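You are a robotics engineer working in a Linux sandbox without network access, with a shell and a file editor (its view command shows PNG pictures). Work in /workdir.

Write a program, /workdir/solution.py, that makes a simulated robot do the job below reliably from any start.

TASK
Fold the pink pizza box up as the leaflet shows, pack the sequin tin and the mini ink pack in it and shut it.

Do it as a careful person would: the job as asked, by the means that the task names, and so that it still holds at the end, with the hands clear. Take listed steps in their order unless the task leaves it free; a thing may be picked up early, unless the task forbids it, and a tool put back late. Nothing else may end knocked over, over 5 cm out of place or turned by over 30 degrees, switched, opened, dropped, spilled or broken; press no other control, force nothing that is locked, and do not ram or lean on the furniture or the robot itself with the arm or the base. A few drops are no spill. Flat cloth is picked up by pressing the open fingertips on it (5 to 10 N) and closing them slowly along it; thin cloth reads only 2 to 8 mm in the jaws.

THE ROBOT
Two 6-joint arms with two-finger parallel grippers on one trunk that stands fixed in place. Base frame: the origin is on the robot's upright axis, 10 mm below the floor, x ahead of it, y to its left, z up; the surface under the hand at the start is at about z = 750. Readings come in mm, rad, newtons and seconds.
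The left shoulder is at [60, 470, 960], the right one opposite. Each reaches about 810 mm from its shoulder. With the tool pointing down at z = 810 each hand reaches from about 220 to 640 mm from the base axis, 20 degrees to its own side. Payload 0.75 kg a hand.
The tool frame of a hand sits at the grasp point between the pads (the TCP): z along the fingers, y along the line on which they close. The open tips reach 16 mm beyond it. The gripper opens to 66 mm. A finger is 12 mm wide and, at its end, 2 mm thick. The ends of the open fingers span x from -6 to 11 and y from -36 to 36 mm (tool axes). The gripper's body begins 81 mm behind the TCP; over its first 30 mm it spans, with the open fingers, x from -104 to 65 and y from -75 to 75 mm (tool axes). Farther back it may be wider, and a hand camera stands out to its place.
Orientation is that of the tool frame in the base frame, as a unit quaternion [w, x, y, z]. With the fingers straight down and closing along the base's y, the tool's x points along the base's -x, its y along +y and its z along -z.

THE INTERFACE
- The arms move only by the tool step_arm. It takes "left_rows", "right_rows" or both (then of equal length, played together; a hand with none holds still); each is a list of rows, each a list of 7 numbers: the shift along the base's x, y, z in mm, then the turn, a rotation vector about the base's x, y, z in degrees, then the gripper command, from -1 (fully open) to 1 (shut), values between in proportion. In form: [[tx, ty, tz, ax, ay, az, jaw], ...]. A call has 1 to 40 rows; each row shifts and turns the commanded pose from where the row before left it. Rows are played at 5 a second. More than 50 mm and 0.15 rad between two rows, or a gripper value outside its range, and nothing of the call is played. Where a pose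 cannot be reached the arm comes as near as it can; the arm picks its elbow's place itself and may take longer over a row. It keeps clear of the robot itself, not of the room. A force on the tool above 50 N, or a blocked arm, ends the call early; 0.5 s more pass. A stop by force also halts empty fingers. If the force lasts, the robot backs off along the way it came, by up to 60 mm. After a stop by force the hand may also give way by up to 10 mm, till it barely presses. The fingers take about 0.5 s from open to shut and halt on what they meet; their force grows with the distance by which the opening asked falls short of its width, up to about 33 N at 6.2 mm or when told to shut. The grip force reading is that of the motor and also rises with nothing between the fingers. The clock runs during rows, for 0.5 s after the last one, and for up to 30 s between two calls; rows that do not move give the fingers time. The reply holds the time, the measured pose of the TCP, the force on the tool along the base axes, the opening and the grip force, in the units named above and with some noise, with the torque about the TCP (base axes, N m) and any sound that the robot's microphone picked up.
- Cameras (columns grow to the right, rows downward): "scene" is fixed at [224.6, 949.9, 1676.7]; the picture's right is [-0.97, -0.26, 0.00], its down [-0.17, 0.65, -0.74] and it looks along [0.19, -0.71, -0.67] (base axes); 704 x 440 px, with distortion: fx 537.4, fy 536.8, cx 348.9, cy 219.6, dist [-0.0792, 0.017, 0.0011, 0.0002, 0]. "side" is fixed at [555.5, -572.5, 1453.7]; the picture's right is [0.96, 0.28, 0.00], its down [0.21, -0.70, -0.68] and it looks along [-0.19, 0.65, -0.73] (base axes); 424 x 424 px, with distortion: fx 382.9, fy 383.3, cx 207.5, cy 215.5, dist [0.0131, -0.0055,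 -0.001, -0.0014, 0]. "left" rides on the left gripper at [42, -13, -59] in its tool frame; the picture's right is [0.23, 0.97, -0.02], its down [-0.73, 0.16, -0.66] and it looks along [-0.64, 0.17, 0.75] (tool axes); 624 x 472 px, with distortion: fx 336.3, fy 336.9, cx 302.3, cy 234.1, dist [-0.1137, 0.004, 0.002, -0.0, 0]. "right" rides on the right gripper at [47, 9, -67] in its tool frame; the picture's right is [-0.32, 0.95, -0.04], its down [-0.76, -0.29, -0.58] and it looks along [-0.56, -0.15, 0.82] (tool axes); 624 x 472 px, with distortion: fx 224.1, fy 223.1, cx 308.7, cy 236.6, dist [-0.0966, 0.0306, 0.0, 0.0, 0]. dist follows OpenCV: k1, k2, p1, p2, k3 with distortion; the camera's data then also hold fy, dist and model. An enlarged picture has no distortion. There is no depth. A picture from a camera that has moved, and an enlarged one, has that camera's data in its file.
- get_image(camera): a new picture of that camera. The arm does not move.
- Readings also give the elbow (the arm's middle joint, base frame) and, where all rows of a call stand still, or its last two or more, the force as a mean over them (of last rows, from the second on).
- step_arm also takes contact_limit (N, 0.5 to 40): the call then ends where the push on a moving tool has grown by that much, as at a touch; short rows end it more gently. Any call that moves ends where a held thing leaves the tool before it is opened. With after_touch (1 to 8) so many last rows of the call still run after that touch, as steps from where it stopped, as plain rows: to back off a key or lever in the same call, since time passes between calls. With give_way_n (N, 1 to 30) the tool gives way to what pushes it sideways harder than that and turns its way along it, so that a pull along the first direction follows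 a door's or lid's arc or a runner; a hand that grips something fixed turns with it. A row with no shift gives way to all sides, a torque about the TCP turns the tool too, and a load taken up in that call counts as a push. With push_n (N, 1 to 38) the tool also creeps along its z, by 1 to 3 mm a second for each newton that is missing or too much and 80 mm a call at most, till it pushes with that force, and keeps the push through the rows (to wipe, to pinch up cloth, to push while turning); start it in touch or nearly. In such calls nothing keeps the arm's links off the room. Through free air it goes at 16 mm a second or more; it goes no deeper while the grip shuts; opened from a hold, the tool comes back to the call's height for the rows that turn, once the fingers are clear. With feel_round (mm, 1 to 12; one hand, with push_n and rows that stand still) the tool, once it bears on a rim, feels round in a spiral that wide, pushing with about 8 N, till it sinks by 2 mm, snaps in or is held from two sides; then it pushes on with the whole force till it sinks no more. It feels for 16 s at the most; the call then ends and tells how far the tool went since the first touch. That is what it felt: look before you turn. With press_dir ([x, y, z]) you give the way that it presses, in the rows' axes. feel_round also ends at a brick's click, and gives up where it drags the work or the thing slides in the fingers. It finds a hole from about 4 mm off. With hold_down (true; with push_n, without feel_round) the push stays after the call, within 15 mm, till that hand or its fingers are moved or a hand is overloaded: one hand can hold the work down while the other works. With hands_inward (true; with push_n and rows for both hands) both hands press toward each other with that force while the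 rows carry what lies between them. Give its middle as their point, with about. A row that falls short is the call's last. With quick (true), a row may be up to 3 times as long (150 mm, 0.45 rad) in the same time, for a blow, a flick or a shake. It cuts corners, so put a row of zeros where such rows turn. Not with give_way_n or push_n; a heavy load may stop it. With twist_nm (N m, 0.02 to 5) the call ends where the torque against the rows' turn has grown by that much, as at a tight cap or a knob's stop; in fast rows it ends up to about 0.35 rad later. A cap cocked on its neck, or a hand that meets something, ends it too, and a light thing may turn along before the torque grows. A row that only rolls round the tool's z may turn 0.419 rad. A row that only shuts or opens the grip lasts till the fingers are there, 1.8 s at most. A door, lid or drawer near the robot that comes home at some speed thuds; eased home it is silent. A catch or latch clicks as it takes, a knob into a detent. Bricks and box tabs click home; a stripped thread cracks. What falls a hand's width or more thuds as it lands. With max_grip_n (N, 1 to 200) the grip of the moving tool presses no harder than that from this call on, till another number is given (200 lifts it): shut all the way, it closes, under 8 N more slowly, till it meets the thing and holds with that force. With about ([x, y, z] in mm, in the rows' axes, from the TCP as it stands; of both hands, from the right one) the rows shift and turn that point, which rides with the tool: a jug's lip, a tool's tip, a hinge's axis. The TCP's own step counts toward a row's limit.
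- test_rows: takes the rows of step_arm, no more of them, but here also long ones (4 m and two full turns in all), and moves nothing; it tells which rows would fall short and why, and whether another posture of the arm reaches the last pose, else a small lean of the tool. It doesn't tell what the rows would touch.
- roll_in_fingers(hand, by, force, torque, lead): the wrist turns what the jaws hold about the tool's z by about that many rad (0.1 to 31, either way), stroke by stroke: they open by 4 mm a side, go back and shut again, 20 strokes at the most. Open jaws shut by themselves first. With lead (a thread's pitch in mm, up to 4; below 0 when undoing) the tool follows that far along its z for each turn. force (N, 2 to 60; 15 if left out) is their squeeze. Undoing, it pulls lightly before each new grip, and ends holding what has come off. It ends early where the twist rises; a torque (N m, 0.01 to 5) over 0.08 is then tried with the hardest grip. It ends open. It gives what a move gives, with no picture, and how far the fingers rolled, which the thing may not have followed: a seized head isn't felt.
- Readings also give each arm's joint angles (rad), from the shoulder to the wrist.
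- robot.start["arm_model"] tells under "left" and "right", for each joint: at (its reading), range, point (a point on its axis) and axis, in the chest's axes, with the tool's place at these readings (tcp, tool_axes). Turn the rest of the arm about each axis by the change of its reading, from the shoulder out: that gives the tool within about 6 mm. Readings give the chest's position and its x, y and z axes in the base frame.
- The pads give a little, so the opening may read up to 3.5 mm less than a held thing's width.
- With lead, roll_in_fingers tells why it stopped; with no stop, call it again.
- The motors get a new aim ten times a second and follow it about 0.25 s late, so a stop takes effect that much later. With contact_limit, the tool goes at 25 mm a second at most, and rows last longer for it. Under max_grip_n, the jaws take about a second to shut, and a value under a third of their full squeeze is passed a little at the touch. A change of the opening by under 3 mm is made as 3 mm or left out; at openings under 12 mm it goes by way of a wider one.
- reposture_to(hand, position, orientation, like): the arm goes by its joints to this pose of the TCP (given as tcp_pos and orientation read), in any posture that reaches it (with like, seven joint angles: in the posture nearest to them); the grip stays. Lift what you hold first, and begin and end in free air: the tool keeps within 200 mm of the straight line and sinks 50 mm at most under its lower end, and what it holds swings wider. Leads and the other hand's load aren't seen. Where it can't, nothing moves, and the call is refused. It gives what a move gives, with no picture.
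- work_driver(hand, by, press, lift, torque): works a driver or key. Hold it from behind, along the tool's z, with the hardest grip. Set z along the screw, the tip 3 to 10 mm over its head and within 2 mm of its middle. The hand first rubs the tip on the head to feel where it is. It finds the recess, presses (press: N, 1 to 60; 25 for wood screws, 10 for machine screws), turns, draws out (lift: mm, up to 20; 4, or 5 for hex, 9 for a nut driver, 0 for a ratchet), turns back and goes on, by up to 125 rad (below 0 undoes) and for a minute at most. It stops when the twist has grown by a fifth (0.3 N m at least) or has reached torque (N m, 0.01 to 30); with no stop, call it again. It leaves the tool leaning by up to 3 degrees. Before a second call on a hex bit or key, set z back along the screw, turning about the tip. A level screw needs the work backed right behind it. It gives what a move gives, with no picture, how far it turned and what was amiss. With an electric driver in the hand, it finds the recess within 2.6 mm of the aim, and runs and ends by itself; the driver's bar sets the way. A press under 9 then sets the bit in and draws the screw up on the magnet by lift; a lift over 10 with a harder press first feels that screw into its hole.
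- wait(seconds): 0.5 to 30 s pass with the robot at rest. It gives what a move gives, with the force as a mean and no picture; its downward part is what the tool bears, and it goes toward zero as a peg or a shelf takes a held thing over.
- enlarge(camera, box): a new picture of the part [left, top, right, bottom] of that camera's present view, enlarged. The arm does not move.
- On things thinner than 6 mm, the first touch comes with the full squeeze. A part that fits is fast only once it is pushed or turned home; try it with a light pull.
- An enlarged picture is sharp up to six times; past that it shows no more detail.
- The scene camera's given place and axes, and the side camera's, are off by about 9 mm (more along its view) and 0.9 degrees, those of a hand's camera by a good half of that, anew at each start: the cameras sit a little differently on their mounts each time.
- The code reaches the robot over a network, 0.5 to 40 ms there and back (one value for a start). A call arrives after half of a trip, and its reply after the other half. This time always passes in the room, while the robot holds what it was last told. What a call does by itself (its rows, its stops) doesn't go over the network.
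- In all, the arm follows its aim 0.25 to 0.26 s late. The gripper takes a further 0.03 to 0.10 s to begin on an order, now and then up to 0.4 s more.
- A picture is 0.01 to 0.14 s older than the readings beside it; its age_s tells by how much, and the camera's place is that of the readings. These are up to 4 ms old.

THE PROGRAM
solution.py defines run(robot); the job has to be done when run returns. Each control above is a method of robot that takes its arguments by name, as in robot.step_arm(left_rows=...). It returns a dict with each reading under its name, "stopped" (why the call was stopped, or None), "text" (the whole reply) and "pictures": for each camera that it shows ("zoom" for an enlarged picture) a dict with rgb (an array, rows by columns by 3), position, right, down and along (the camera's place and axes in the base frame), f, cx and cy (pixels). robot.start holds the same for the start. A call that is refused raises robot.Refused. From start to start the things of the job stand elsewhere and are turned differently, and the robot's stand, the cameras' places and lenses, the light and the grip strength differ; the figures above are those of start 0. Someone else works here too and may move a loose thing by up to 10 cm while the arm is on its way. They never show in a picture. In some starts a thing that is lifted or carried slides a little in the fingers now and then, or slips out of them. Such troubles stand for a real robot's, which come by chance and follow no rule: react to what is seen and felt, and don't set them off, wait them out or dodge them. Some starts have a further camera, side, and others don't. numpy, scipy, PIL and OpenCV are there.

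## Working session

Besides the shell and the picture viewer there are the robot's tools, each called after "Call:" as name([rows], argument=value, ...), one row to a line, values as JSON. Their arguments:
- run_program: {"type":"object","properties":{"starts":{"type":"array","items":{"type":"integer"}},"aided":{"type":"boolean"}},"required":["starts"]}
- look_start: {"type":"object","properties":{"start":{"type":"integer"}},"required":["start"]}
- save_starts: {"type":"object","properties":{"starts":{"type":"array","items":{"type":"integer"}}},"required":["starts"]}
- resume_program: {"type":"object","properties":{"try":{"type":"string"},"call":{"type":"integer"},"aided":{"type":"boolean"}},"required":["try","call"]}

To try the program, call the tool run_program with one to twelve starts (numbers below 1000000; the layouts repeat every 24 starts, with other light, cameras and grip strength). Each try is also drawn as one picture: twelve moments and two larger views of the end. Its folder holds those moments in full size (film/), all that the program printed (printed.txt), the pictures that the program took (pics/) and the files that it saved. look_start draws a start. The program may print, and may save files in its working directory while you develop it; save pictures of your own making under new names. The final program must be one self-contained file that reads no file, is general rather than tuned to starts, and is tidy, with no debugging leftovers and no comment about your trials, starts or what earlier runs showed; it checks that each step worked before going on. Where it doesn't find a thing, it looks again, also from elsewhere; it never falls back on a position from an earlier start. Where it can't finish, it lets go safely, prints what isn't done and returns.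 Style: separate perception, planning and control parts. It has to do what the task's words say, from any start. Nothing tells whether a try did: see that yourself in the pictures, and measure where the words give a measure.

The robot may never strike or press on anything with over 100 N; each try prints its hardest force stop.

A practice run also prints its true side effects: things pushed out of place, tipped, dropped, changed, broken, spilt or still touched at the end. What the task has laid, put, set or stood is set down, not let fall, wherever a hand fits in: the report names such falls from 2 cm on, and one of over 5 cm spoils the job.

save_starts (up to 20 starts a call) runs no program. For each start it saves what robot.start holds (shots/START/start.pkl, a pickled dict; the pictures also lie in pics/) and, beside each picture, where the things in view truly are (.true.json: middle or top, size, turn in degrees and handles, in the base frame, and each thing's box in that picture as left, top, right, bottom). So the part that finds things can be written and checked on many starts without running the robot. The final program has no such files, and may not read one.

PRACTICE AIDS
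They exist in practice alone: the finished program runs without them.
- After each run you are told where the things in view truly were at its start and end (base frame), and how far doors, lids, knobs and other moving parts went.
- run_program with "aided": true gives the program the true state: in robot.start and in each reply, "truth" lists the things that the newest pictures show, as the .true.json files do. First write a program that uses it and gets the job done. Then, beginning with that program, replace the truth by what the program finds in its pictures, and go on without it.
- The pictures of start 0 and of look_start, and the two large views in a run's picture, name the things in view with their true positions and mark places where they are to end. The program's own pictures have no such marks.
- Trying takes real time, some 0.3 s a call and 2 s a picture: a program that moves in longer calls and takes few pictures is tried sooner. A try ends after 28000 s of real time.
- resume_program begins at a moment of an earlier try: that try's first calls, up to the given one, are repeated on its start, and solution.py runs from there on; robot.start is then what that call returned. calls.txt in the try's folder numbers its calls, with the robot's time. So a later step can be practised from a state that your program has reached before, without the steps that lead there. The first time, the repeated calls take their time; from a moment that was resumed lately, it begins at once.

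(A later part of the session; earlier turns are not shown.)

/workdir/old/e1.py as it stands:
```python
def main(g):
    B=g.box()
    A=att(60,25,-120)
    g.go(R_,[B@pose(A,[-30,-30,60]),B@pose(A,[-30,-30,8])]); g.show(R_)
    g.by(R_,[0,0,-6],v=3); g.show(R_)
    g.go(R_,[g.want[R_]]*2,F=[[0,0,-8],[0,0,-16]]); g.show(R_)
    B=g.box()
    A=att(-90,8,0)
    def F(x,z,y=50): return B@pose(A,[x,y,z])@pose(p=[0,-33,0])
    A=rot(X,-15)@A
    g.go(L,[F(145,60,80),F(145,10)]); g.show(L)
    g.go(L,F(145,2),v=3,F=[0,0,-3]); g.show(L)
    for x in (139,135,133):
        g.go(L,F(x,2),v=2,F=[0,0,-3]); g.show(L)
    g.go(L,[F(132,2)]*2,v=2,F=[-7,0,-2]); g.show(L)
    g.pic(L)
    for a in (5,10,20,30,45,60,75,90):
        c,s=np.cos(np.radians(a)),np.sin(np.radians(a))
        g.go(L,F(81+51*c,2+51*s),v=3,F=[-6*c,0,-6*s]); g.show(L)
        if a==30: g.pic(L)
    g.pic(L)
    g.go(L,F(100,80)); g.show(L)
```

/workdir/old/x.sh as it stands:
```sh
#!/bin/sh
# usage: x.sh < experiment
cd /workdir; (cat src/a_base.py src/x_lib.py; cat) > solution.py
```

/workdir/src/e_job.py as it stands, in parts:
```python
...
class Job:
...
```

```bash
cd /workdir && cat src/e_job.py; cat dev/hooks.py dev/lib.py dev/x.sh dev/fake.py
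```

```text
from d_planning import *
# ======================================================================================
# The job: look, plan, move, check
# ======================================================================================

SIDE_WALLS = ('right side', 'left side')
EARS = ('right front ear', 'left front ear', 'right back ear', 'left back ear')
FRONT = ('front wall', 'wall top', 'inner wall')
HOLD_SECONDS = 12
ITEM_GRIP = 8


class Job:
    def __init__(self, robot):
        self.rig = Rig(robot)
        self.eyes = Eyes(robot, self.rig)
        self.card = Springback()
        self.box = self.space = None
        self.locked, self.expected = set(), {}

    # ---- Looking ----

    def go_look(self, hand, target, turned, height):
        T = viewpoint(self.rig.arms[hand], self.eyes.wide[hand].seat, target, turned, height)
        self.rig.travel(hand, T, self.clear_height, OPEN)
        self.rig.grip(hand, OPEN)

    def survey(self):
        """Finds the flat blank, calibrates arms and cameras on it, and maps the table."""
        rig, eyes = self.rig, self.eyes
        for hand in SHOULDER:
            rig.anchor(hand)
            self.withdraw(hand)
        for first_aim in SURVEY_AIMS:
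            survey = Survey()
            for hand in SHOULDER:
                for *turned, height in SURVEY[hand]:
                    aim = apply(survey.blank.frame, 50 * Y)[:2] if survey.blank else first_aim
                    self.go_look(hand, np.r_[aim, TABLE_GUESS], attitude(*turned), height)
                    survey.add(eyes.view(hand))
                self.withdraw(hand)
            for camera in eyes.fixed if survey.blank else ():
                survey.add(eyes.close_up(camera, survey.blank.all_corners()))
            if survey.settle():
                break
        else:
            raise Trouble('the flat box was not found')
        eyes.calibration, eyes.pink_levels = survey.calibration, survey.pink_levels()
        rig.adopt(survey.calibration)
        self.box, self.space = survey.blank, Workspace(rig.arms, Table(survey))
        self.find_items(ITEMS, self.space.table.board.top)
        self.withdraw(RIGHT)

    def find_items(self, items, near):
        """Looks for things with the right hand's camera, first near a point and then all round."""
        views = []
        for *turned, height, reach in ITEM_SEARCH:
            self.go_look(RIGHT, near, attitude(*turned), height)
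            views.append(self.eyes.close_up(RIGHT, near[None], reach))
            if len(views) > 1:
                found = {item: item.find(views, self.eyes.calibration, self.space.table) for item in items}
                if all(found.values()):
                    return self.space.things.update(found)
                views.append(self.eyes.view('scene'))
        raise Trouble(' and '.join(f'the {item.name}' for item in items if not found[item]) + ' could not be found')

    def look(self):
        """Sees where the box is and how it is folded, from elsewhere too if it shows badly."""
        expected, self.expected, best, before = self.expected, {}, (self.box, 0), self.box
        for *turned, height in BOX_SEARCH:
            self.box = best[0].but({key: expected[key] for key in expected if key not in HINGES and not best[1]})
            corners = self.box.all_corners()
            self.go_look(LEFT, (corners.min(0) + corners.max(0)) / 2, attitude(*turned), height)
            seen = self.eyes.tracker((LEFT, RIGHT, 'scene'), corners, height / 5).track(best[0], expected, self.locked)
            best = max(best, seen, key=lambda guess: guess[1])
            if best[1] > 0.55:
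                break
        self.box, self.share = best
        self.space.move_packed(self.box.frame @ inv(before.frame))
        if best[1] < 0.3:
            raise Trouble('the box could not be made out')

    def check_box(self, hand):
        if self.eyes.tracker((hand, 'scene'), self.box.all_corners(), 90).has_moved(self.box):
            raise Trouble('the box has been moved')

    # ---- Moving ----

    @property
    def clear_height(self):
        return max(self.box.top, self.box['z'] + 40) + 25 if self.box else TABLE_GUESS + 80

    def make_room(self, steps_for):
        """Moves the box, if need be, to where these steps can be done; gives the steps for it there."""
        for _ in range(4):
            move = self.space.plan_room(self.box, steps_for(self.box))
            if not move:
                break
            goal, plan = move
            self.withdraw(RIGHT)
            self.rig.move(LEFT, *self.begin((LEFT, [plan]))[0])
            self.expected = {key: goal[key] for key in ('x', 'y', 'yaw')}
            self.look()
        return steps_for(self.box)

    def choose(self, step):
        plan, margin = self.space.choose(*step)
        if margin < -12:
            raise Trouble(f'the {step[0]} hand has no room for its work')
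        return plan

    def begin(self, step, check=True):
        """Goes to the start of a step, checks that the box is still in place, and gives the plan's other parts."""
        hand, ((start,), *parts) = step[0], self.choose(step)
        self.rig.hover(hand, start.T, self.clear_height, start.jaw)
        if check:
            self.check_box(hand)
        self.rig.descend(hand, start.T)
        self.rig.trim(hand)
        return parts

    def withdraw(self, hand):
        if np.linalg.norm(difference(self.rig.target(hand), PARKED[hand])[0]) > 1:
            self.rig.travel(hand, PARKED[hand], self.clear_height, OPEN)

    def recover(self):
        """After a stop: lets go and gets the hands clear."""
        for hand in SHOULDER:
            if self.rig.where(hand)[2, 3] < self.clear_height + 80:
                self.rig.let_go(hand)
            self.rig.anchor(hand)
        self.withdraw(RIGHT)

    def until(self, done, action, failure, tries=4):
        """Acts and looks until the pictures show that it has worked. Both are told the number of the attempt."""
        for attempt in range(tries):
            if done(attempt):
                return
            try:
                action(attempt)
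            except Trouble as trouble:
                print('Trying again:', trouble)
                self.recover()
            self.look()
        if not done(tries):
            raise Trouble(failure)

    def crease(self, step, name, rest, check=True):
        """Takes hold, bends, keeps the bend till the card has set, and lets go."""
        hand, (*bend, back) = step[0], self.begin(step, check)
        self.expected[name] = rest
        self.rig.move(hand, *chain(*bend))
        self.rig.wait(HOLD_SECONDS)
        show(self.rig, hand, 'crease ' + name)
        self.rig.move(hand, *back)

    def pry(self, step, name):
        rig = self.rig
        meet, lift, lift_on, leave = self.begin(step)
        self.expected[name] = self.card.rest(42)
        rig.move(LEFT, *meet)
        rig.pinch(LEFT, 8.5)
        show(rig, LEFT, 'pinch', self.box.hinge(name))
        rig.move(LEFT, *lift)
        show(rig, LEFT, 'half', self.box.hinge(name))
        for _ in range(2):
            if rig.squeeze(LEFT) < 9:
                rig.grip(LEFT, rig.arms[LEFT].jaw - 3.2)
        rig.move(LEFT, *lift_on)
        rig.wait(HOLD_SECONDS)
        show(rig, LEFT, 'peak', self.box.hinge(name))
        rig.move(LEFT, *leave)

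    # ---- The leaflet's steps ----

    def fold_side_walls(self):
        def merit(name):
            return self.space.rate_places(self.box, side_wall_steps(self.box, name, self.card))[2].max()

        for name in sorted(SIDE_WALLS, key=merit, reverse=True):
            self.fold_side_wall(name)

    def fold_side_wall(self, name):
        peaks = []

        def fold(_):
            angle = self.box[name]
            if peaks:
                self.card.learn(peaks[-1], angle)
            step = self.make_room(lambda box: side_wall_steps(box, name, self.card))[0]
            if self.box[name] < LEAST_FOR_FORK:
                return self.pry(step, name)
            peak = wall_peak(self.box[name], self.card)
            self.crease(step, name, self.card.rest(peak))
            peaks.append(peak)

        self.until(lambda _: self.box[name] > 87 - 5 * len(peaks) > 55, fold, f'the {name} does not stay up', 9)
        self.card.learn(peaks[-1], self.box[name])

    def fold_ears(self):
        self.make_room(lambda box: [holding_step(box)] + [ear_step(box, name, 147, 88) for name in EARS])
        for name in EARS:
            self.fold_ear(name)
        self.withdraw(RIGHT)

    def fold_ear(self, name):
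        peaks = []

        def fold(attempt):
            peak = min(self.card.peak(88), 150 + 3 * attempt)
            if self.box[name] > 88:
                peak = 2 * 88 - peak
            hold, ear = self.make_room(lambda box: [holding_step(box), ear_step(box, name, peak, 88)])
            if self.rig.target(RIGHT)[2, 3] > self.box['z'] + 20:
                self.rig.move(RIGHT, *self.begin(hold)[0])
            self.crease(ear, name, 88, check=False)
            peaks.append(peak)

        def done(attempt):
            if peaks:
                self.card.learn(peaks.pop(), self.box[name])
            return abs(self.box[name] - 89) < 4 + 3 * attempt

        self.until(done, fold, f'the {name} does not stay folded')

    def raise_front_wall(self):
        def lift(_):
            if self.box['inner wall'] < 11 and self.box['front wall'] < 8:
                return self.pry(self.make_room(lambda box: [prying_step(box, 'inner wall')])[0], 'inner wall')
            hold, draw_up = self.make_room(raising_steps)
            self.rig.move(LEFT, *self.begin(hold)[0])
            self.expected['inner wall'] = 7
            self.crease(draw_up, 'front wall', self.card.rest(63), check=False)
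            self.withdraw(RIGHT)

        self.until(lambda _: self.box['front wall'] > 22, lift, 'the front wall does not come up', 7)

    def roll_inner_wall(self):
        rig, clicks = self.rig, self.rig.clicks

        def roll(_):
            steadying, rolling, latching = self.make_room(rolling_steps)
            hold, off = self.begin(steadying)
            rig.move(LEFT, *hold)
            sweep, over, narrow, clamp, leave = self.begin(rolling, check=False)
            self.expected = dict.fromkeys(FRONT + SIDE_WALLS, 90)
            rig.move(RIGHT, *sweep)
            show(rig, RIGHT, 'swept')
            rig.follow(RIGHT, over + narrow)
            show(rig, RIGHT, 'rolled')
            rig.move(RIGHT, *clamp)
            rig.move(LEFT, *off)
            show(rig, RIGHT, 'clamped')
            self.latch(difference(clamp[-1].T, rig.where(RIGHT))[0])
            rig.move(RIGHT, *leave)
            self.withdraw(RIGHT)

        self.until(lambda _: rig.clicks > clicks and abs(self.box['front wall'] - 90) < 8, roll,
                   'the inner wall does not click into its slots', 3)
        self.box = self.box.but(dict.fromkeys(FRONT + SIDE_WALLS + EARS[:2], 90))
        self.locked = {*FRONT, *SIDE_WALLS, *EARS[:2]}

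    def latch(self, drift):
        rig, clicks = self.rig, self.rig.clicks
        box = self.box.but({'x': self.box['x'] + drift[0], 'y': self.box['y'] + drift[1]})
        (start,), approach, press, leave = plan_latching(box)
        rig.travel(LEFT, start.T, box['z'] + 100, SHUT)
        rig.trim(LEFT)
        rig.move(LEFT, *approach)
        for way in press:
            if rig.clicks < clicks + 2:
                rig.move(LEFT, way, way)
                show(rig, LEFT, 'press %d' % way.push)
        rig.move(LEFT, *leave)

    def fold_back_wall(self):
        def fold(_):
            self.crease(self.make_room(lambda box: [tipping_step(box)])[0], 'back wall', self.card.rest(70))

        self.until(lambda _: self.box['back wall'] > 22, fold, 'the back wall does not stay up')

    def fold_lid(self):
        for side in ('right', 'left'):
            self.fold_wing(side)

        def fold_flap(_):
            peak = min(self.card.peak(62), 118)
            self.crease(self.make_room(lambda box: [flap_step(box, peak, 62)])[0], 'lid flap', 62)

        self.until(lambda _: self.box['lid flap'] > 45, fold_flap, 'the lid flap does not stay folded')

    def fold_wing(self, side):
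        name = side + ' lid wing'

        def fold(attempt):
            peak = min(self.card.peak(92) + 6 + 4 * attempt, 153 + 3 * attempt)
            self.crease(self.make_room(lambda box: [wing_step(box, side, peak, 90)])[0], name, 90)

        self.until(lambda attempt: self.box[name] > 87 - 3 * attempt, fold, f'the {name} does not stay folded')

    def pack(self, item):
        rig, things = self.rig, self.space.things

        def put_in(_):
            self.make_room(lambda box: [setting_step(box, TIN.shape.size, SLOTS[TIN])] + closing_steps(box))
            self.withdraw(LEFT)
            self.look_closely(item)
            (ready, down, carry, over), (_, set_down, leave) = self.space.plan_packing(item, self.box)
            rig.travel(RIGHT, ready[0].T, 0, ready[0].jaw)
            rig.move(RIGHT, *down)
            rig.grip(RIGHT, SHUT, max_grip_n=ITEM_GRIP)
            try:
                for ways in (carry[:1], carry[1:], over, set_down):
                    show(rig, RIGHT, 'carry')
                    if not self.holds(item):
                        raise Trouble(f'the {item.name} is not in the fingers')
                    if ways is over:
                        self.check_box(RIGHT)
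                    rig.move(RIGHT, *ways, carrying=ways is not set_down)
            except Trouble:
                if self.holds(item):
                    rig.travel(RIGHT, down[0].T, over[0].T[2, 3], SHUT)
                raise
            show(rig, RIGHT, 'set')
            rig.grip(RIGHT, leave[0].jaw, max_grip_n=200)
            rig.move(RIGHT, *leave)
            things[item] = Block(self.box.frame @ shift(SLOTS[item], 0, 18), things[item].size)

        def done(_):
            self.find_items([item], things[item].top)
            return lies_in(things[item], self.box)

        self.until(done, put_in, f'the {item.name} is not in the box', 5)
        self.space.packed.append(item)

    def look_closely(self, item):
        """Finds a thing anew on the way down to it, in the posture in which it will be taken."""
        (ready,), *_ = self.space.plan_packing(item, self.box)[0]
        views = []
        for rise, height in ((70, self.clear_height), (0, 0)):
            self.rig.travel(RIGHT, self.rig.arms[RIGHT].above(ready.T, ready.T[2, 3] + rise), height, OPEN)
            self.rig.grip(RIGHT, OPEN)
            self.rig.trim(RIGHT)
            views.append(self.eyes.close_up(RIGHT, self.space.things[item].top[None], 70))
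        seen = item.find(views, self.eyes.calibration, self.space.table)
        print('   seen', item.last, seen and seen.top - self.space.things[item].top)
        if not seen or np.linalg.norm(seen.top - self.space.things[item].top) > 15:
            raise Trouble(f'the {item.name} has been moved')
        self.space.things[item] = seen

    def holds(self, item):
        return -10 < self.rig.width(RIGHT) - self.space.things[item].size[1] < 7

    def shut(self):
        rig = self.rig

        def close(_):
            pinning, closing, tucking = self.make_room(closing_steps)
            pin, unpin = self.begin(pinning)
            rig.move(RIGHT, *pin)
            over, down, home, leave = self.begin(closing, check=False)
            self.expected = {'back wall': 89, 'lid': 91, 'lid flap': 88}
            rig.move(LEFT, *over)
            show(rig, LEFT, 'over')
            ready, push, tuck, back = self.choose(tucking)
            rig.move(RIGHT, *unpin, *ready, *push)
            show(rig, RIGHT, 'pushed')
            rig.move_both(down, tuck)
            show(rig, RIGHT, 'down')
            rig.move(RIGHT, *back)
            rig.move(LEFT, *home)
            show(rig, LEFT, 'home')
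            rig.move(LEFT, *leave)
            self.withdraw(RIGHT)

        self.until(lambda _: self.box['back wall'] + self.box['lid'] > 172, close, 'the lid does not stay shut', 1)


def run(robot):
    job = Job(robot)
    stages = [('find the box and the things', job.survey),
              ('fold the side walls up', job.fold_side_walls),
              ('fold the ears in', job.fold_ears),
              ('raise the front wall', job.raise_front_wall),
              ('roll the inner wall into its slots', job.roll_inner_wall),
              ('fold the back wall', job.fold_back_wall),
              ('fold the wings and the flap of the lid', job.fold_lid),
              ('pack the sequin tin', lambda: job.pack(TIN)),
              ('pack the mini ink pack', lambda: job.pack(INK_PACK)),
              ('shut the box', job.shut)]
    for number, (_, stage) in enumerate(stages):
        try:
            stage()
        except (Trouble, robot.Refused) as trouble:
            print(f'Stopped: {trouble}. Not done: ' + '; '.join(name for name, _ in stages[number:]) + '.')
            job.recover()
            return
    print('The box is folded, packed and shut.')

# ---------------- dev hooks (never part of the final program)
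import pickle, glob, time, sys, traceback, builtins
np.set_printoptions(precision=1, suppress=True, linewidth=220)
RESUME = None; STOP = 99; FIX = True; LOUD = False
def print(*a):
    with open('dev.txt', 'a') as f: builtins.print(*a, file=f)
    if LOUD: builtins.print(*a)
def f0(a): return ' '.join('%.0f' % x for x in np.ravel(a))
def f1(a): return ' '.join('%.1f' % x for x in np.ravel(a))
def ab(n): return ''.join(w[0] for w in n.split()).upper()
class Tap:
    def __init__(s, robot):
        s._r = robot; s.start = robot.start; s.Refused = robot.Refused; s.log = [('start', {}, robot.start)]; s.n0 = 0; s.T = {}; s.upd(robot.start); s.notes = []
    def upd(s, r):
        for t in r.get('truth', []): s.T[t['name'].replace('pink pizza box ', '')] = t
    @property
    def n(s): return s.n0 + len(s.log) - 1
    def __getattr__(s, n):
        def f(**k):
            r = getattr(s._r, n)(**k); s.log.append((n, k, r)); s.upd(r)
            for key in r:
                if not key.startswith(('left_', 'right_', 'chest', 'time', 'text', 'stopped', 'truth', 'pictures', 'taken', 'stops')) and 'allow a turn' not in key and n != 'enlarge': print(s.n, key, r[key])
            return r
        return f
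TAP = None
def true_box(z):
    b = TAP.T['pink pizza box']
    return Box({'x': b['centre'][0], 'y': b['centre'][1], 'z': z, 'yaw': b['yaw'], **{n: TAP.T[n]['now'] for n in HINGES if n in TAP.T}})
LAST = {}
def truth_line():
    if 'pink pizza box' not in TAP.T: return ''
    b = TAP.T['pink pizza box']; new = {n: TAP.T[n]['now'] for n in HINGES if n in TAP.T and abs(TAP.T[n]['now'] - LAST.get(n, 0)) > 2.5}; LAST.update(new)
    return 'B ' + f0([*b['centre'][:2], b['yaw']]) + (' t%d' % b['tilt'] if b['tilt'] else '') + ' ' + ' '.join(f"{ab(n)}{a:.0f}" for n, a in new.items())
def show(rig, h, tag='', B=np.eye(4)):
    M, C = rig.where(h), rig.target(h)
    print(TAP.n, tag, 'e', f0(B[:3, :3].T @ (M[:3, 3] - C[:3, 3])), 'F%.0f' % np.linalg.norm(rig.reply[h + '_force']), 'w%.1f/%.0f' % (rig.width(h), rig.squeeze(h)), truth_line())
class _P(pickle.Pickler):
    def persistent_id(s, o):
        for n in ('TAP', 'TIN', 'INK_PACK'):
            if o is globals()[n]: return n
        if isinstance(o, type) and globals().get(o.__name__) is o and o.__module__ == __name__: return o.__name__
class _U(pickle.Unpickler):
    def persistent_load(s, p): return globals()[p]
def save(state, tag=''):
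    for v in state[0].eyes.wide.values(): v.logs = v.pink = v.light = v.robot = v.rgb = None
    with open(f'state{TAP.n}.pkl', 'wb') as f: _P(f).dump((state, TAP.T))
    print('[%d %s]' % (TAP.n, tag))
def load():
    state, T = _U(open(glob.glob(f'/workdir/runs/{RESUME[0]}/state{RESUME[1]}.pkl')[0], 'rb')).load()
    TAP.n0 = RESUME[1]; TAP.T = {**T, **TAP.T}
    return state
def run(robot):
    global TAP
    TAP = Tap(robot)
    try: main(TAP)
    except Exception: print(traceback.format_exc()); builtins.print(traceback.format_exc()[-200:])
    finally: pickle.dump(TAP.log, open('log.pkl', 'wb')); _P(open('notes.pkl', 'wb')).dump(TAP.notes)
def truth_mapped(job):
    t = true_box(job.box['z']); T = job.fix @ t.frame
    return t.but({'x': T[0, 3], 'y': T[1, 3], 'yaw': bearing(T[:3, 0])})
_look, _find, _room = Job.look, Job.find_items, Workspace.plan_room
def dev_look(job):
    before, expected, n0, t0 = job.box, dict(job.expected), len(TAP.log), time.process_time()
    try: _look(job)
    except Trouble as e: print('LOOKFAIL', e)
    if 'pink pizza box' not in TAP.T: return
    t = truth_mapped(job); d = {k: wrap(job.box[k] - t[k]) for k in ('x', 'y', 'yaw', *HINGES)}
    TAP.notes.append(('look', n0, len(TAP.log), before.values, expected, set(job.locked), t.values, job.eyes.calibration.errors, job.eyes.pink_levels))
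    bad = max(abs(d['x']), abs(d['y'])) > 5 or max(abs(d[n]) for n in HINGES) > 12
    print(TAP.n, ' look q%.2f %.0fs' % (job.share, time.process_time() - t0), truth_line(), '| err', ' '.join('%s%+.0f' % (ab(k) if k in HINGES else k, v) for k, v in d.items() if abs(v) > (4 if k in HINGES else 2)), 'BAD' * bool(bad))
    if bad and FIX: job.box = t
def dev_find(job, items, near):
    _find(job, items, near)
    if not hasattr(job, 'fix') and 'pink pizza box' in TAP.T: job.fix = shift(*(job.box.frame[:3, 3] - TAP.T['pink pizza box']['centre']))
    for it in items:
        b, t = job.space.things[it], TAP.T.get(it.name)
        if t: print(TAP.n, ' item', ab(it.name), np.round(it.last, 2).tolist(), 'err', f1(b.top - job.fix[:3, 3] - [*t['centre'][:2], t['foot_top_z'][1]]), 'w%.1f' % (b.size[1] - t['size'][1]), 'in box', f0(apply(inv(job.box.frame), b.top)))
def dev_room(space, box, steps):
    m = _room(space, box, steps)
    if m: print('  move to', f0([m[0][k] for k in ('x', 'y', 'yaw')]))
    else:
        ms = [space.box_margins(box, np.eye(4)[None])[0]] + [space.choose(*st)[1] for st in steps]
        if min(ms) < 5: print('  margins', f0(ms))
    return m
Job.look, Job.find_items, Workspace.plan_room = dev_look, dev_find, dev_room
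def snap(job, cam='scene', r=90, at=(0, 0, 30)):
    job.eyes.close_up(cam, apply(job.box.frame, [at]), r)
STAGES = ['survey', 'fold_side_walls', 'fold_ears', 'raise_front_wall', 'roll_inner_wall', 'fold_back_wall', 'fold_lid', 'pack TIN', 'pack INK_PACK', 'shut']
def after(job, i): pass
def main(robot):
    job, first = load() if RESUME else (Job(robot), 0)
    for i in range(first, min(len(STAGES), STOP + 1)):
        name, *args = STAGES[i].split()
        try: getattr(job, name)(*[globals()[a] for a in args])
        except Trouble as e:
            print('FAILED', name, e); builtins.print('FAILED', name, e); return
        after(job, i); save((job, i + 1), STAGES[i] + ' done')
    builtins.print('DONE')
#!/bin/sh
# usage: x.sh < experiment   (builds a dev solution.py)
cd /workdir; (cat src/?_*.py | grep -v '^from [a-z]_[a-z]* import'; cat dev/hooks.py dev/lib.py; cat) > solution.py
"""kinematic dry run of the dev build from saved survey states: fake.py RUNGLOB"""
import sys,glob,os,runpy
os.chdir('/tmp'); src=open('/workdir/solution.py').read()
for d in sorted(sum([glob.glob('/workdir/runs/'+a+'*') for a in sys.argv[1:]],[])):
    G={'__name__':'sol'}; exec(src,G); globals().update({k:v for k,v in G.items() if k not in('print','__name__')}); out=[]
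    fs=sorted(glob.glob(d+'/state*.pkl'),key=lambda f:int(f.split('state')[1][:-4]))
    if not fs: continue
    class F:
        T={}; n=0; log=[]
        def step_arm(s,**k):
            r=dict(job.rig.reply,stopped=None,heard='click, click')
            for h,a in job.rig.arms.items():
                r[h+'_joint angles']=list(np.insert(a.aim*([-1,1,1,-1,1,-1] if h=='left' else 1),2,0))
            return r
        wait=step_arm
    G['TAP']=F(); (job,_),_=G['_U'](open(fs[0],'rb')).load(); G['print']=lambda *a:out.append(' '.join(map(str,a)).strip().replace('move to ','>')); G['show']=lambda *a:0
    def look(j):
        j.box=j.box.but(j.expected); j.expected={}; c=j.box.all_corners(); j.go_look(LEFT,(c.min(0)+c.max(0))/2,attitude(*BOX_SEARCH[0][:3]),BOX_SEARCH[0][3])
    def find(j,items,near):
        for *t,h,_ in ITEM_SEARCH[:2]: j.go_look(RIGHT,near,attitude(*t),h)
    Job.look=look; Job.find_items=find; Job.check_in_place=Job.check_held=lambda *a:0; Job.recover=lambda j:0
    Eyes.tracker=lambda *a:type('x',(),{'has_moved':lambda *a:False})()
    for st in STAGES[1:]:
        name,*args=st.split(); out.append('|'+name.split('_')[-2:][0][:4])
        try: getattr(job,name)(*[G[a] for a in args])
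        except Trouble as e: out.append('FAILED %s'%e); break
    print(d.split('start')[1],*out)
```

```bash
cd /workdir && dev/x.sh < dev/e1.py && python - <<'E'
s=open('dev/fake.py').read()
s=s.replace("Job.check_in_place=Job.check_held=lambda *a:0;","Job.look_closely=lambda *a:0; Job.holds=lambda *a:True; job.space.packed=[];")
open('dev/fake.py','w').write(s)
E
time python dev/fake.py 054_start12
```

```text
12 |side >446 160 17 >398 300 -4 margins -4 50 1 54 margins -4 1 54 >422 300 -4 |fold >422 280 -12 |fron >422 260 -12 |inne >410 120 4 |back |fold |pack >398 100 -4 |pack |shut
real	0m24.630s
user	0m23.096s
sys	0m1.732s
```

Call:
run_program(starts=[0,7,12,5], aided=true)

```text
start 0: the program ran to its end; ended at 1548 s after 685 calls; force stops 1, the hardest at 65 N; side effects: none; picture: runs/055_start0/film.png
truly, at the start (base frame, mm): pink pizza box middle [417.0, 109.0, 750.0], turned -2.0 degrees; sequin tin middle [489.0, -254.0, 766.0], turned -36.0 degrees; pink pizza box inside top [417.0, 110.0, 751.0], turned -2.0 degrees; mini ink pack middle [420.0, -230.0, 766.0], turned -120.0 degrees; pink pizza box left side middle [310.0, 112.0, 750.0], turned to -0.0 degrees (shut 90.0, open 0.0); pink pizza box left back ear middle [314.0, 202.0, 750.0], turned to 0.0 degrees (shut 90.0, open 0.0); small project board middle [444.0, -245.0, 753.0], turned 44.0 degrees; pink pizza box inner wall middle [412.0, -38.0, 750.0], turned to 0.0 degrees (shut 90.0, open 0.0); pink pizza box back wall middle [420.0, 199.0, 750.0], turned to -0.0 degrees (shut 90.0, open 0.0); pink pizza box left front ear middle [308.0, 21.0, 750.0], turned to -0.0 degrees (shut 90.0, open 0.0); pink pizza box wall top middle [413.0, -10.0, 750.0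], turned to -0.0 degrees (shut 90.0, open 0.0); pink pizza box left lid wing middle [326.0, 293.0, 750.0], turned to 0.0 degrees (shut 90.0, open 0.0); pink pizza box front wall middle [414.0, 18.0, 750.0], turned to -0.0 degrees (shut 90.0, open 0.0); pink pizza box lid middle [423.0, 286.0, 750.0], turned to 0.0 degrees (shut 90.0, open 0.0); pink pizza box right side middle [524.0, 105.0, 750.0], turned to -0.0 degrees (shut 90.0, open 0.0); pink pizza box right back ear middle [527.0, 195.0, 750.0], turned to 0.0 degrees (shut 90.0, open 0.0)
truly, at the end (base frame, mm): pink pizza box middle [390.0, 99.0, 750.0], turned -6.0 degrees; sequin tin middle [423.0, 101.0, 760.0], turned -19.0 degrees; pink pizza box inside top [390.0, 100.0, 751.0], turned -6.0 degrees; mini ink pack middle [358.0, 109.0, 760.0], turned -95.0 degrees; small project board middle [455.0, -248.0, 753.0], turned 44.0 degrees; purple dotty washi roll middle [315.0, -468.0, 756.0], turned -100.0 degrees; pink pizza box wall top middle [383.0, 37.0, 802.0], turned to 93.3 degrees (shut 90.0, open 0.0); pink pizza box left back ear middle [343.0, 167.0, 776.0], turned to 89.5 degrees (shut 90.0, open 0.0); pink pizza box back wall middle [397.0, 164.0, 777.0], turned to 87.7 degrees (shut 90.0, open 0.0); pink pizza box front wall middle [383.0, 35.0, 777.0], turned to 89.5 degrees (shut 90.0, open 0.0); pink pizza box left front ear middle [331.0, 43.0, 776.0], turned to 89.6 degrees (shut 90.0, open 0.0); pink pizza box lid middle [390.0, 105.0, 803.0], turned to 91.8 degrees (shut 90.0, open 0.0); pink pizza box lid flap middle [383.0, 43.0, 782.0], turned to 88.0 degrees (shut 90.0, open 0.0); pink pizza box inner wall middle [383.0, 40.0, 777.0], turned to 85.9 degrees (shut 90.0, open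 0.0); pink pizza box right back ear middle [449.0, 156.0, 776.0], turned to 89.5 degrees (shut 90.0, open 0.0); pink pizza box right front ear middle [434.0, 32.0, 776.0], turned to 89.6 degrees (shut 90.0, open 0.0)
truly, parts that move: pink pizza box left side turns from 90 (shut) to 0 (open) degrees: -0 at the start, -0 to 136.1 on the way, 89.6 at the end; pink pizza box left back ear turns from 90 (shut) to 0 (open) degrees: 0 at the start, -0.1 to 147.9 on the way, 89.5 at the end; pink pizza box inner wall turns from 90 (shut) to 0 (open) degrees: 0 at the start, -5.3 to 130 on the way, 85.9 at the end; pink pizza box back wall turns from 90 (shut) to 0 (open) degrees: -0 at the start, -0.7 to 90.5 on the way, 87.7 at the end; pink pizza box left front ear turns from 90 (shut) to 0 (open) degrees: -0 at the start, -0.1 to 147.4 on the way, 89.6 at the end; pink pizza box wall top turns from 90 (shut) to 0 (open) degrees: -0 at the start, -11.6 to 94.6 on the way, 93.3 at the end; pink pizza box left lid wing turns from 90 (shut) to 0 (open) degrees: 0 at the start, 0 to 153.1 on the way, 90.1 at the end; pink pizza box front wall turns from 90 (shut) to 0 (open) degrees: -0 at the start, -1.9 to 91.4 on the way, 89.5 at the end
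DONE

start 7: the program ran to its end; ended at 1151 s after 481 calls; force stops 0; side effects: none; picture: runs/055_start7/film.png
truly, at the start (base frame, mm): pink pizza box middle [365.0, 43.0, 741.0], turned -3.0 degrees; sequin tin middle [318.0, -362.0, 756.0], turned -56.0 degrees; pink pizza box inside top [365.0, 45.0, 742.0], turned -3.0 degrees; mini ink pack middle [277.0, -282.0, 756.0], turned 89.0 degrees; small project board middle [292.0, -316.0, 744.0], turned 12.0 degrees; pink pizza box left side middle [258.0, 50.0, 741.0], turned to -0.0 degrees (shut 90.0, open 0.0); pink pizza box left front ear middle [253.0, -42.0, 741.0], turned to -0.0 degrees (shut 90.0, open 0.0); pink pizza box front wall middle [359.0, -47.0, 741.0], turned to -0.0 degrees (shut 90.0, open 0.0); pink pizza box left back ear middle [263.0, 139.0, 741.0], turned to 0.0 degrees (shut 90.0, open 0.0); pink pizza box wall top middle [358.0, -76.0, 741.0], turned to -0.0 degrees (shut 90.0, open 0.0); pink pizza box back wall middle [370.0, 134.0, 741.0], turned to -0.0 degrees (shut 90.0, open 0.0); pink pizza box inner wall middle [356.0, -103.0, 741.0], turned to 0.0 degrees (shut 90.0, open 0.0); pink pizza box right side middle [471.0, 37.0, 741.0], turned to -0.0 degrees (shut 90.0, open 0.0); pink pizza box right front ear middle [466.0, -54.0, 741.0], turned to -0.0 degrees (shut 90.0, open 0.0); pink pizza box left lid wing middle [278.0, 230.0, 741.0], turned to 0.0 degrees (shut 90.0, open 0.0); teal dotty washi roll middle [311.0, -610.0, 747.0], turned -123.0 degrees
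truly, at the end (base frame, mm): pink pizza box middle [428.0, 310.0, 741.0], turned 4.0 degrees; sequin tin middle [318.0, -362.0, 756.0], turned -56.0 degrees; pink pizza box inside top [428.0, 312.0, 742.0], turned 4.0 degrees; mini ink pack middle [277.0, -282.0, 756.0], turned 89.0 degrees; small project board middle [292.0, -316.0, 744.0], turned 12.0 degrees; pink pizza box left back ear middle [366.0, 370.0, 771.0], turned to 86.4 degrees (shut 90.0, open 0.0); pink pizza box right back ear middle [481.0, 377.0, 770.0], turned to 88.3 degrees (shut 90.0, open 0.0); pink pizza box lid middle [416.0, 488.0, 741.0], turned to 0.0 degrees (shut 90.0, open 0.0); pink pizza box back wall middle [422.0, 401.0, 741.0], turned to -0.0 degrees (shut 90.0, open 0.0); pink pizza box left lid wing middle [319.0, 484.0, 741.0], turned to 0.3 degrees (shut 90.0, open 0.0); pink pizza box lid flap middle [410.0, 570.0, 741.0], turned to 0.2 degrees (shut 90.0, open 0.0); pink pizza box left side middle [343.0, 305.0, 766.0], turned to 79.6 degrees (shut 90.0, open 0.0); pink pizza box right lid wing middle [513.0, 498.0, 741.0], turned to 0.8 degrees (shut 90.0, open 0.0); pink pizza box right side middle [513.0, 316.0, 767.0], turned to 81.9 degrees (shut 90.0, open 0.0); pink pizza box left front ear middle [376.0, 239.0, 771.0], turned to 78.6 degrees (shut 90.0, open 0.0); pink pizza box right front ear middle [488.0, 251.0, 770.0], turned to 87.4 degrees (shut 90.0, open 0.0)
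truly, parts that move: pink pizza box left side turns from 90 (shut) to 0 (open) degrees: -0 at the start, -0 to 135.3 on the way, 79.6 at the end; pink pizza box left front ear turns from 90 (shut) to 0 (open) degrees: -0 at the start, -0.2 to 146.3 on the way, 78.6 at the end; pink pizza box front wall turns from 90 (shut) to 0 (open) degrees: -0 at the start, -4.1 to 0.7 on the way, -0 at the end; pink pizza box left back ear turns from 90 (shut) to 0 (open) degrees: 0 at the start, -0.7 to 146.9 on the way, 86.4 at the end; pink pizza box wall top turns from 90 (shut) to 0 (open) degrees: -0 at the start, -0.3 to 12 on the way, 0 at the end; pink pizza box back wall turns from 90 (shut) to 0 (open) degrees: -0 at the start, -1.3 to 0.6 on the way, -0 at the end; pink pizza box inner wall turns from 90 (shut) to 0 (open) degrees: 0 at the start, -0.2 to 13.1 on the way, 0.8 at the end; pink pizza box right side turns from 90 (shut) to 0 (open) degrees: -0 at the start, -0 to 137.4 on the way, 81.9 at the end
FAILED raise_front_wall the front wall does not come up

start 12: the program ran to its end; ended at 1447 s after 620 calls; force stops 0; side effects: none; picture: runs/055_start12/film.png
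truly, at the start (base frame, mm): pink pizza box middle [423.0, 35.0, 745.0], turned 17.0 degrees; sequin tin middle [403.0, -241.0, 760.0], turned -143.0 degrees; pink pizza box inside top [423.0, 36.0, 746.0], turned 17.0 degrees; mini ink pack middle [312.0, -253.0, 761.0], turned 52.0 degrees; small project board middle [362.0, -254.0, 748.0], turned 74.0 degrees; pink pizza box left front ear middle [348.0, -84.0, 745.0], turned to -0.0 degrees (shut 90.0, open 0.0); pink pizza box inner wall middle [466.0, -105.0, 745.0], turned to 0.0 degrees (shut 90.0, open 0.0); pink pizza box wall top middle [458.0, -79.0, 745.0], turned to 0.0 degrees (shut 90.0, open 0.0); pink pizza box front wall middle [450.0, -52.0, 745.0], turned to -0.0 degrees (shut 90.0, open 0.0); pink pizza box left side middle [321.0, 4.0, 745.0], turned to -0.0 degrees (shut 90.0, open 0.0); pink pizza box left back ear middle [294.0, 90.0, 745.0], turned to 0.0 degrees (shut 90.0, open 0.0); pink pizza box back wall middle [396.0, 122.0, 745.0], turned to -0.0 degrees (shut 90.0, open 0.0); pink pizza box left lid wing middle [277.0, 180.0, 745.0], turned to 0.0 degrees (shut 90.0, open 0.0); pink pizza box right front ear middle [552.0, -21.0, 745.0], turned to -0.0 degrees (shut 90.0, open 0.0); pink pizza box lid middle [371.0, 205.0, 745.0], turned to -0.0 degrees (shut 90.0, open 0.0); pink pizza box right side middle [525.0, 67.0, 745.0], turned to -0.0 degrees (shut 90.0, open 0.0)
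truly, at the end (base frame, mm): pink pizza box middle [413.0, 74.0, 745.0], turned -5.0 degrees; sequin tin middle [451.0, 71.0, 754.0], turned -140.0 degrees; pink pizza box inside top [414.0, 75.0, 746.0], turned -5.0 degrees; mini ink pack middle [389.0, 79.0, 755.0], turned 76.0 degrees; small project board middle [367.0, -254.0, 748.0], turned 73.0 degrees; pink pizza box wall top middle [408.0, 11.0, 797.0], turned to 93.3 degrees (shut 90.0, open 0.0); pink pizza box back wall middle [419.0, 139.0, 771.0], turned to 87.7 degrees (shut 90.0, open 0.0); pink pizza box left back ear middle [366.0, 140.0, 771.0], turned to 89.5 degrees (shut 90.0, open 0.0); pink pizza box left front ear middle [356.0, 16.0, 771.0], turned to 89.6 degrees (shut 90.0, open 0.0); pink pizza box front wall middle [408.0, 9.0, 771.0], turned to 89.5 degrees (shut 90.0, open 0.0); pink pizza box lid middle [414.0, 79.0, 797.0], turned to 91.9 degrees (shut 90.0, open 0.0); pink pizza box lid flap middle [409.0, 18.0, 776.0], turned to 87.9 degrees (shut 90.0, open 0.0); pink pizza box inner wall middle [408.0, 14.0, 771.0], turned to 85.9 degrees (shut 90.0, open 0.0); pink pizza box right back ear middle [471.0, 131.0, 770.0], turned to 89.5 degrees (shut 90.0, open 0.0); pink pizza box right front ear middle [459.0, 7.0, 770.0], turned to 89.6 degrees (shut 90.0, open 0.0); pink pizza box left lid wing middle [337.0, 82.0, 778.0], turned to 91.6 degrees (shut 90.0, open 0.0)
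truly, parts that move: pink pizza box left front ear turns from 90 (shut) to 0 (open) degrees: -0 at the start, -1.3 to 147.5 on the way, 89.6 at the end; pink pizza box inner wall turns from 90 (shut) to 0 (open) degrees: 0 at the start, -1.4 to 138.7 on the way, 85.9 at the end; pink pizza box wall top turns from 90 (shut) to 0 (open) degrees: 0 at the start, -4.4 to 94.6 on the way, 93.3 at the end; pink pizza box front wall turns from 90 (shut) to 0 (open) degrees: -0 at the start, -2.5 to 90.6 on the way, 89.5 at the end; pink pizza box left side turns from 90 (shut) to 0 (open) degrees: -0 at the start, -0 to 136.2 on the way, 89.6 at the end; pink pizza box left back ear turns from 90 (shut) to 0 (open) degrees: 0 at the start, -0.1 to 145.7 on the way, 89.5 at the end; pink pizza box back wall turns from 90 (shut) to 0 (open) degrees: -0 at the start, -1 to 90.5 on the way, 87.7 at the end; pink pizza box left lid wing turns from 90 (shut) to 0 (open) degrees: 0 at the start, 0 to 153.6 on the way, 91.6 at the end
DONE

start 5: the program ran to its end; ended at 1226 s after 545 calls; force stops 1, the hardest at 50 N; side effects: none; picture: runs/055_start5/film.png
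truly, at the start (base frame, mm): pink pizza box middle [450.0, 36.0, 750.0], turned 37.0 degrees; sequin tin middle [299.0, -280.0, 766.0], turned 48.0 degrees; pink pizza box inside top [449.0, 37.0, 751.0], turned 37.0 degrees; mini ink pack middle [369.0, -191.0, 766.0], turned -1.0 degrees; pink pizza box left back ear middle [311.0, 43.0, 750.0], turned to 0.0 degrees (shut 90.0, open 0.0); pink pizza box left side middle [365.0, -29.0, 750.0], turned to -0.0 degrees (shut 90.0, open 0.0); pink pizza box back wall middle [395.0, 109.0, 750.0], turned to -0.0 degrees (shut 90.0, open 0.0); small project board middle [343.0, -245.0, 753.0], turned -45.0 degrees; pink pizza box left lid wing middle [263.0, 122.0, 750.0], turned to 0.0 degrees (shut 90.0, open 0.0); pink pizza box left front ear middle [421.0, -101.0, 750.0], turned to -0.0 degrees (shut 90.0, open 0.0); pink pizza box lid middle [342.0, 178.0, 750.0], turned to 0.0 degrees (shut 90.0, open 0.0); pink pizza box front wall middle [505.0, -36.0, 750.0], turned to -0.0 degrees (shut 90.0, open 0.0); pink pizza box wall top middle [522.0, -58.0, 750.0], turned to -0.0 degrees (shut 90.0, open 0.0); pink pizza box right back ear middle [481.0, 173.0, 750.0], turned to 0.0 degrees (shut 90.0, open 0.0); pink pizza box right side middle [535.0, 101.0, 750.0], turned to -0.0 degrees (shut 90.0, open 0.0); pink pizza box inner wall middle [539.0, -81.0, 750.0], turned to -0.0 degrees (shut 90.0, open 0.0)
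truly, at the end (base frame, mm): pink pizza box middle [337.0, 81.0, 750.0], turned -4.0 degrees; sequin tin middle [365.0, 81.0, 760.0], turned 44.0 degrees; pink pizza box inside top [337.0, 82.0, 751.0], turned -4.0 degrees; mini ink pack middle [299.0, 76.0, 760.0], turned -92.0 degrees; pink pizza box lid flap middle [347.0, 232.0, 912.0], turned to 60.1 degrees (shut 90.0, open 0.0); small project board middle [342.0, -245.0, 753.0], turned -45.0 degrees; pink pizza box lid middle [346.0, 213.0, 840.0], turned to 15.7 degrees (shut 90.0, open 0.0); pink pizza box left lid wing middle [267.0, 202.0, 853.0], turned to 87.5 degrees (shut 90.0, open 0.0); pink pizza box right lid wing middle [424.0, 192.0, 853.0], turned to 85.2 degrees (shut 90.0, open 0.0); pink pizza box wall top middle [333.0, 19.0, 802.0], turned to 95.5 degrees (shut 90.0, open 0.0); pink pizza box back wall middle [343.0, 164.0, 769.0], turned to 44.6 degrees (shut 90.0, open 0.0); pink pizza box left back ear middle [288.0, 147.0, 776.0], turned to 88.0 degrees (shut 90.0, open 0.0); pink pizza box right back ear middle [394.0, 140.0, 776.0], turned to 89.3 degrees (shut 90.0, open 0.0); teal dotty washi roll middle [356.0, -524.0, 757.0], turned -149.0 degrees; pink pizza box front wall middle [333.0, 16.0, 777.0], turned to 89.5 degrees (shut 90.0, open 0.0); pink pizza box right front ear middle [384.0, 15.0, 776.0], turned to 89.6 degrees (shut 90.0, open 0.0)
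truly, parts that move: pink pizza box left back ear turns from 90 (shut) to 0 (open) degrees: 0 at the start, 0 to 147.5 on the way, 88 at the end; pink pizza box left side turns from 90 (shut) to 0 (open) degrees: -0 at the start, -0 to 136.5 on the way, 89.8 at the end; pink pizza box back wall turns from 90 (shut) to 0 (open) degrees: -0 at the start, -1 to 91.1 on the way, 44.6 at the end; pink pizza box left lid wing turns from 90 (shut) to 0 (open) degrees: 0 at the start, 0 to 147 on the way, 87.5 at the end; pink pizza box left front ear turns from 90 (shut) to 0 (open) degrees: -0 at the start, -0.9 to 149.3 on the way, 89.6 at the end; pink pizza box lid turns from 90 (shut) to 0 (open) degrees: 0 at the start, -0.8 to 35.9 on the way, 15.7 at the end; pink pizza box front wall turns from 90 (shut) to 0 (open) degrees: -0 at the start, -1.7 to 90.7 on the way, 89.5 at the end; pink pizza box wall top turns from 90 (shut) to 0 (open) degrees: -0 at the start, -5.1 to 96 on the way, 95.5 at the end
FAILED shut the lid does not stay shut
```

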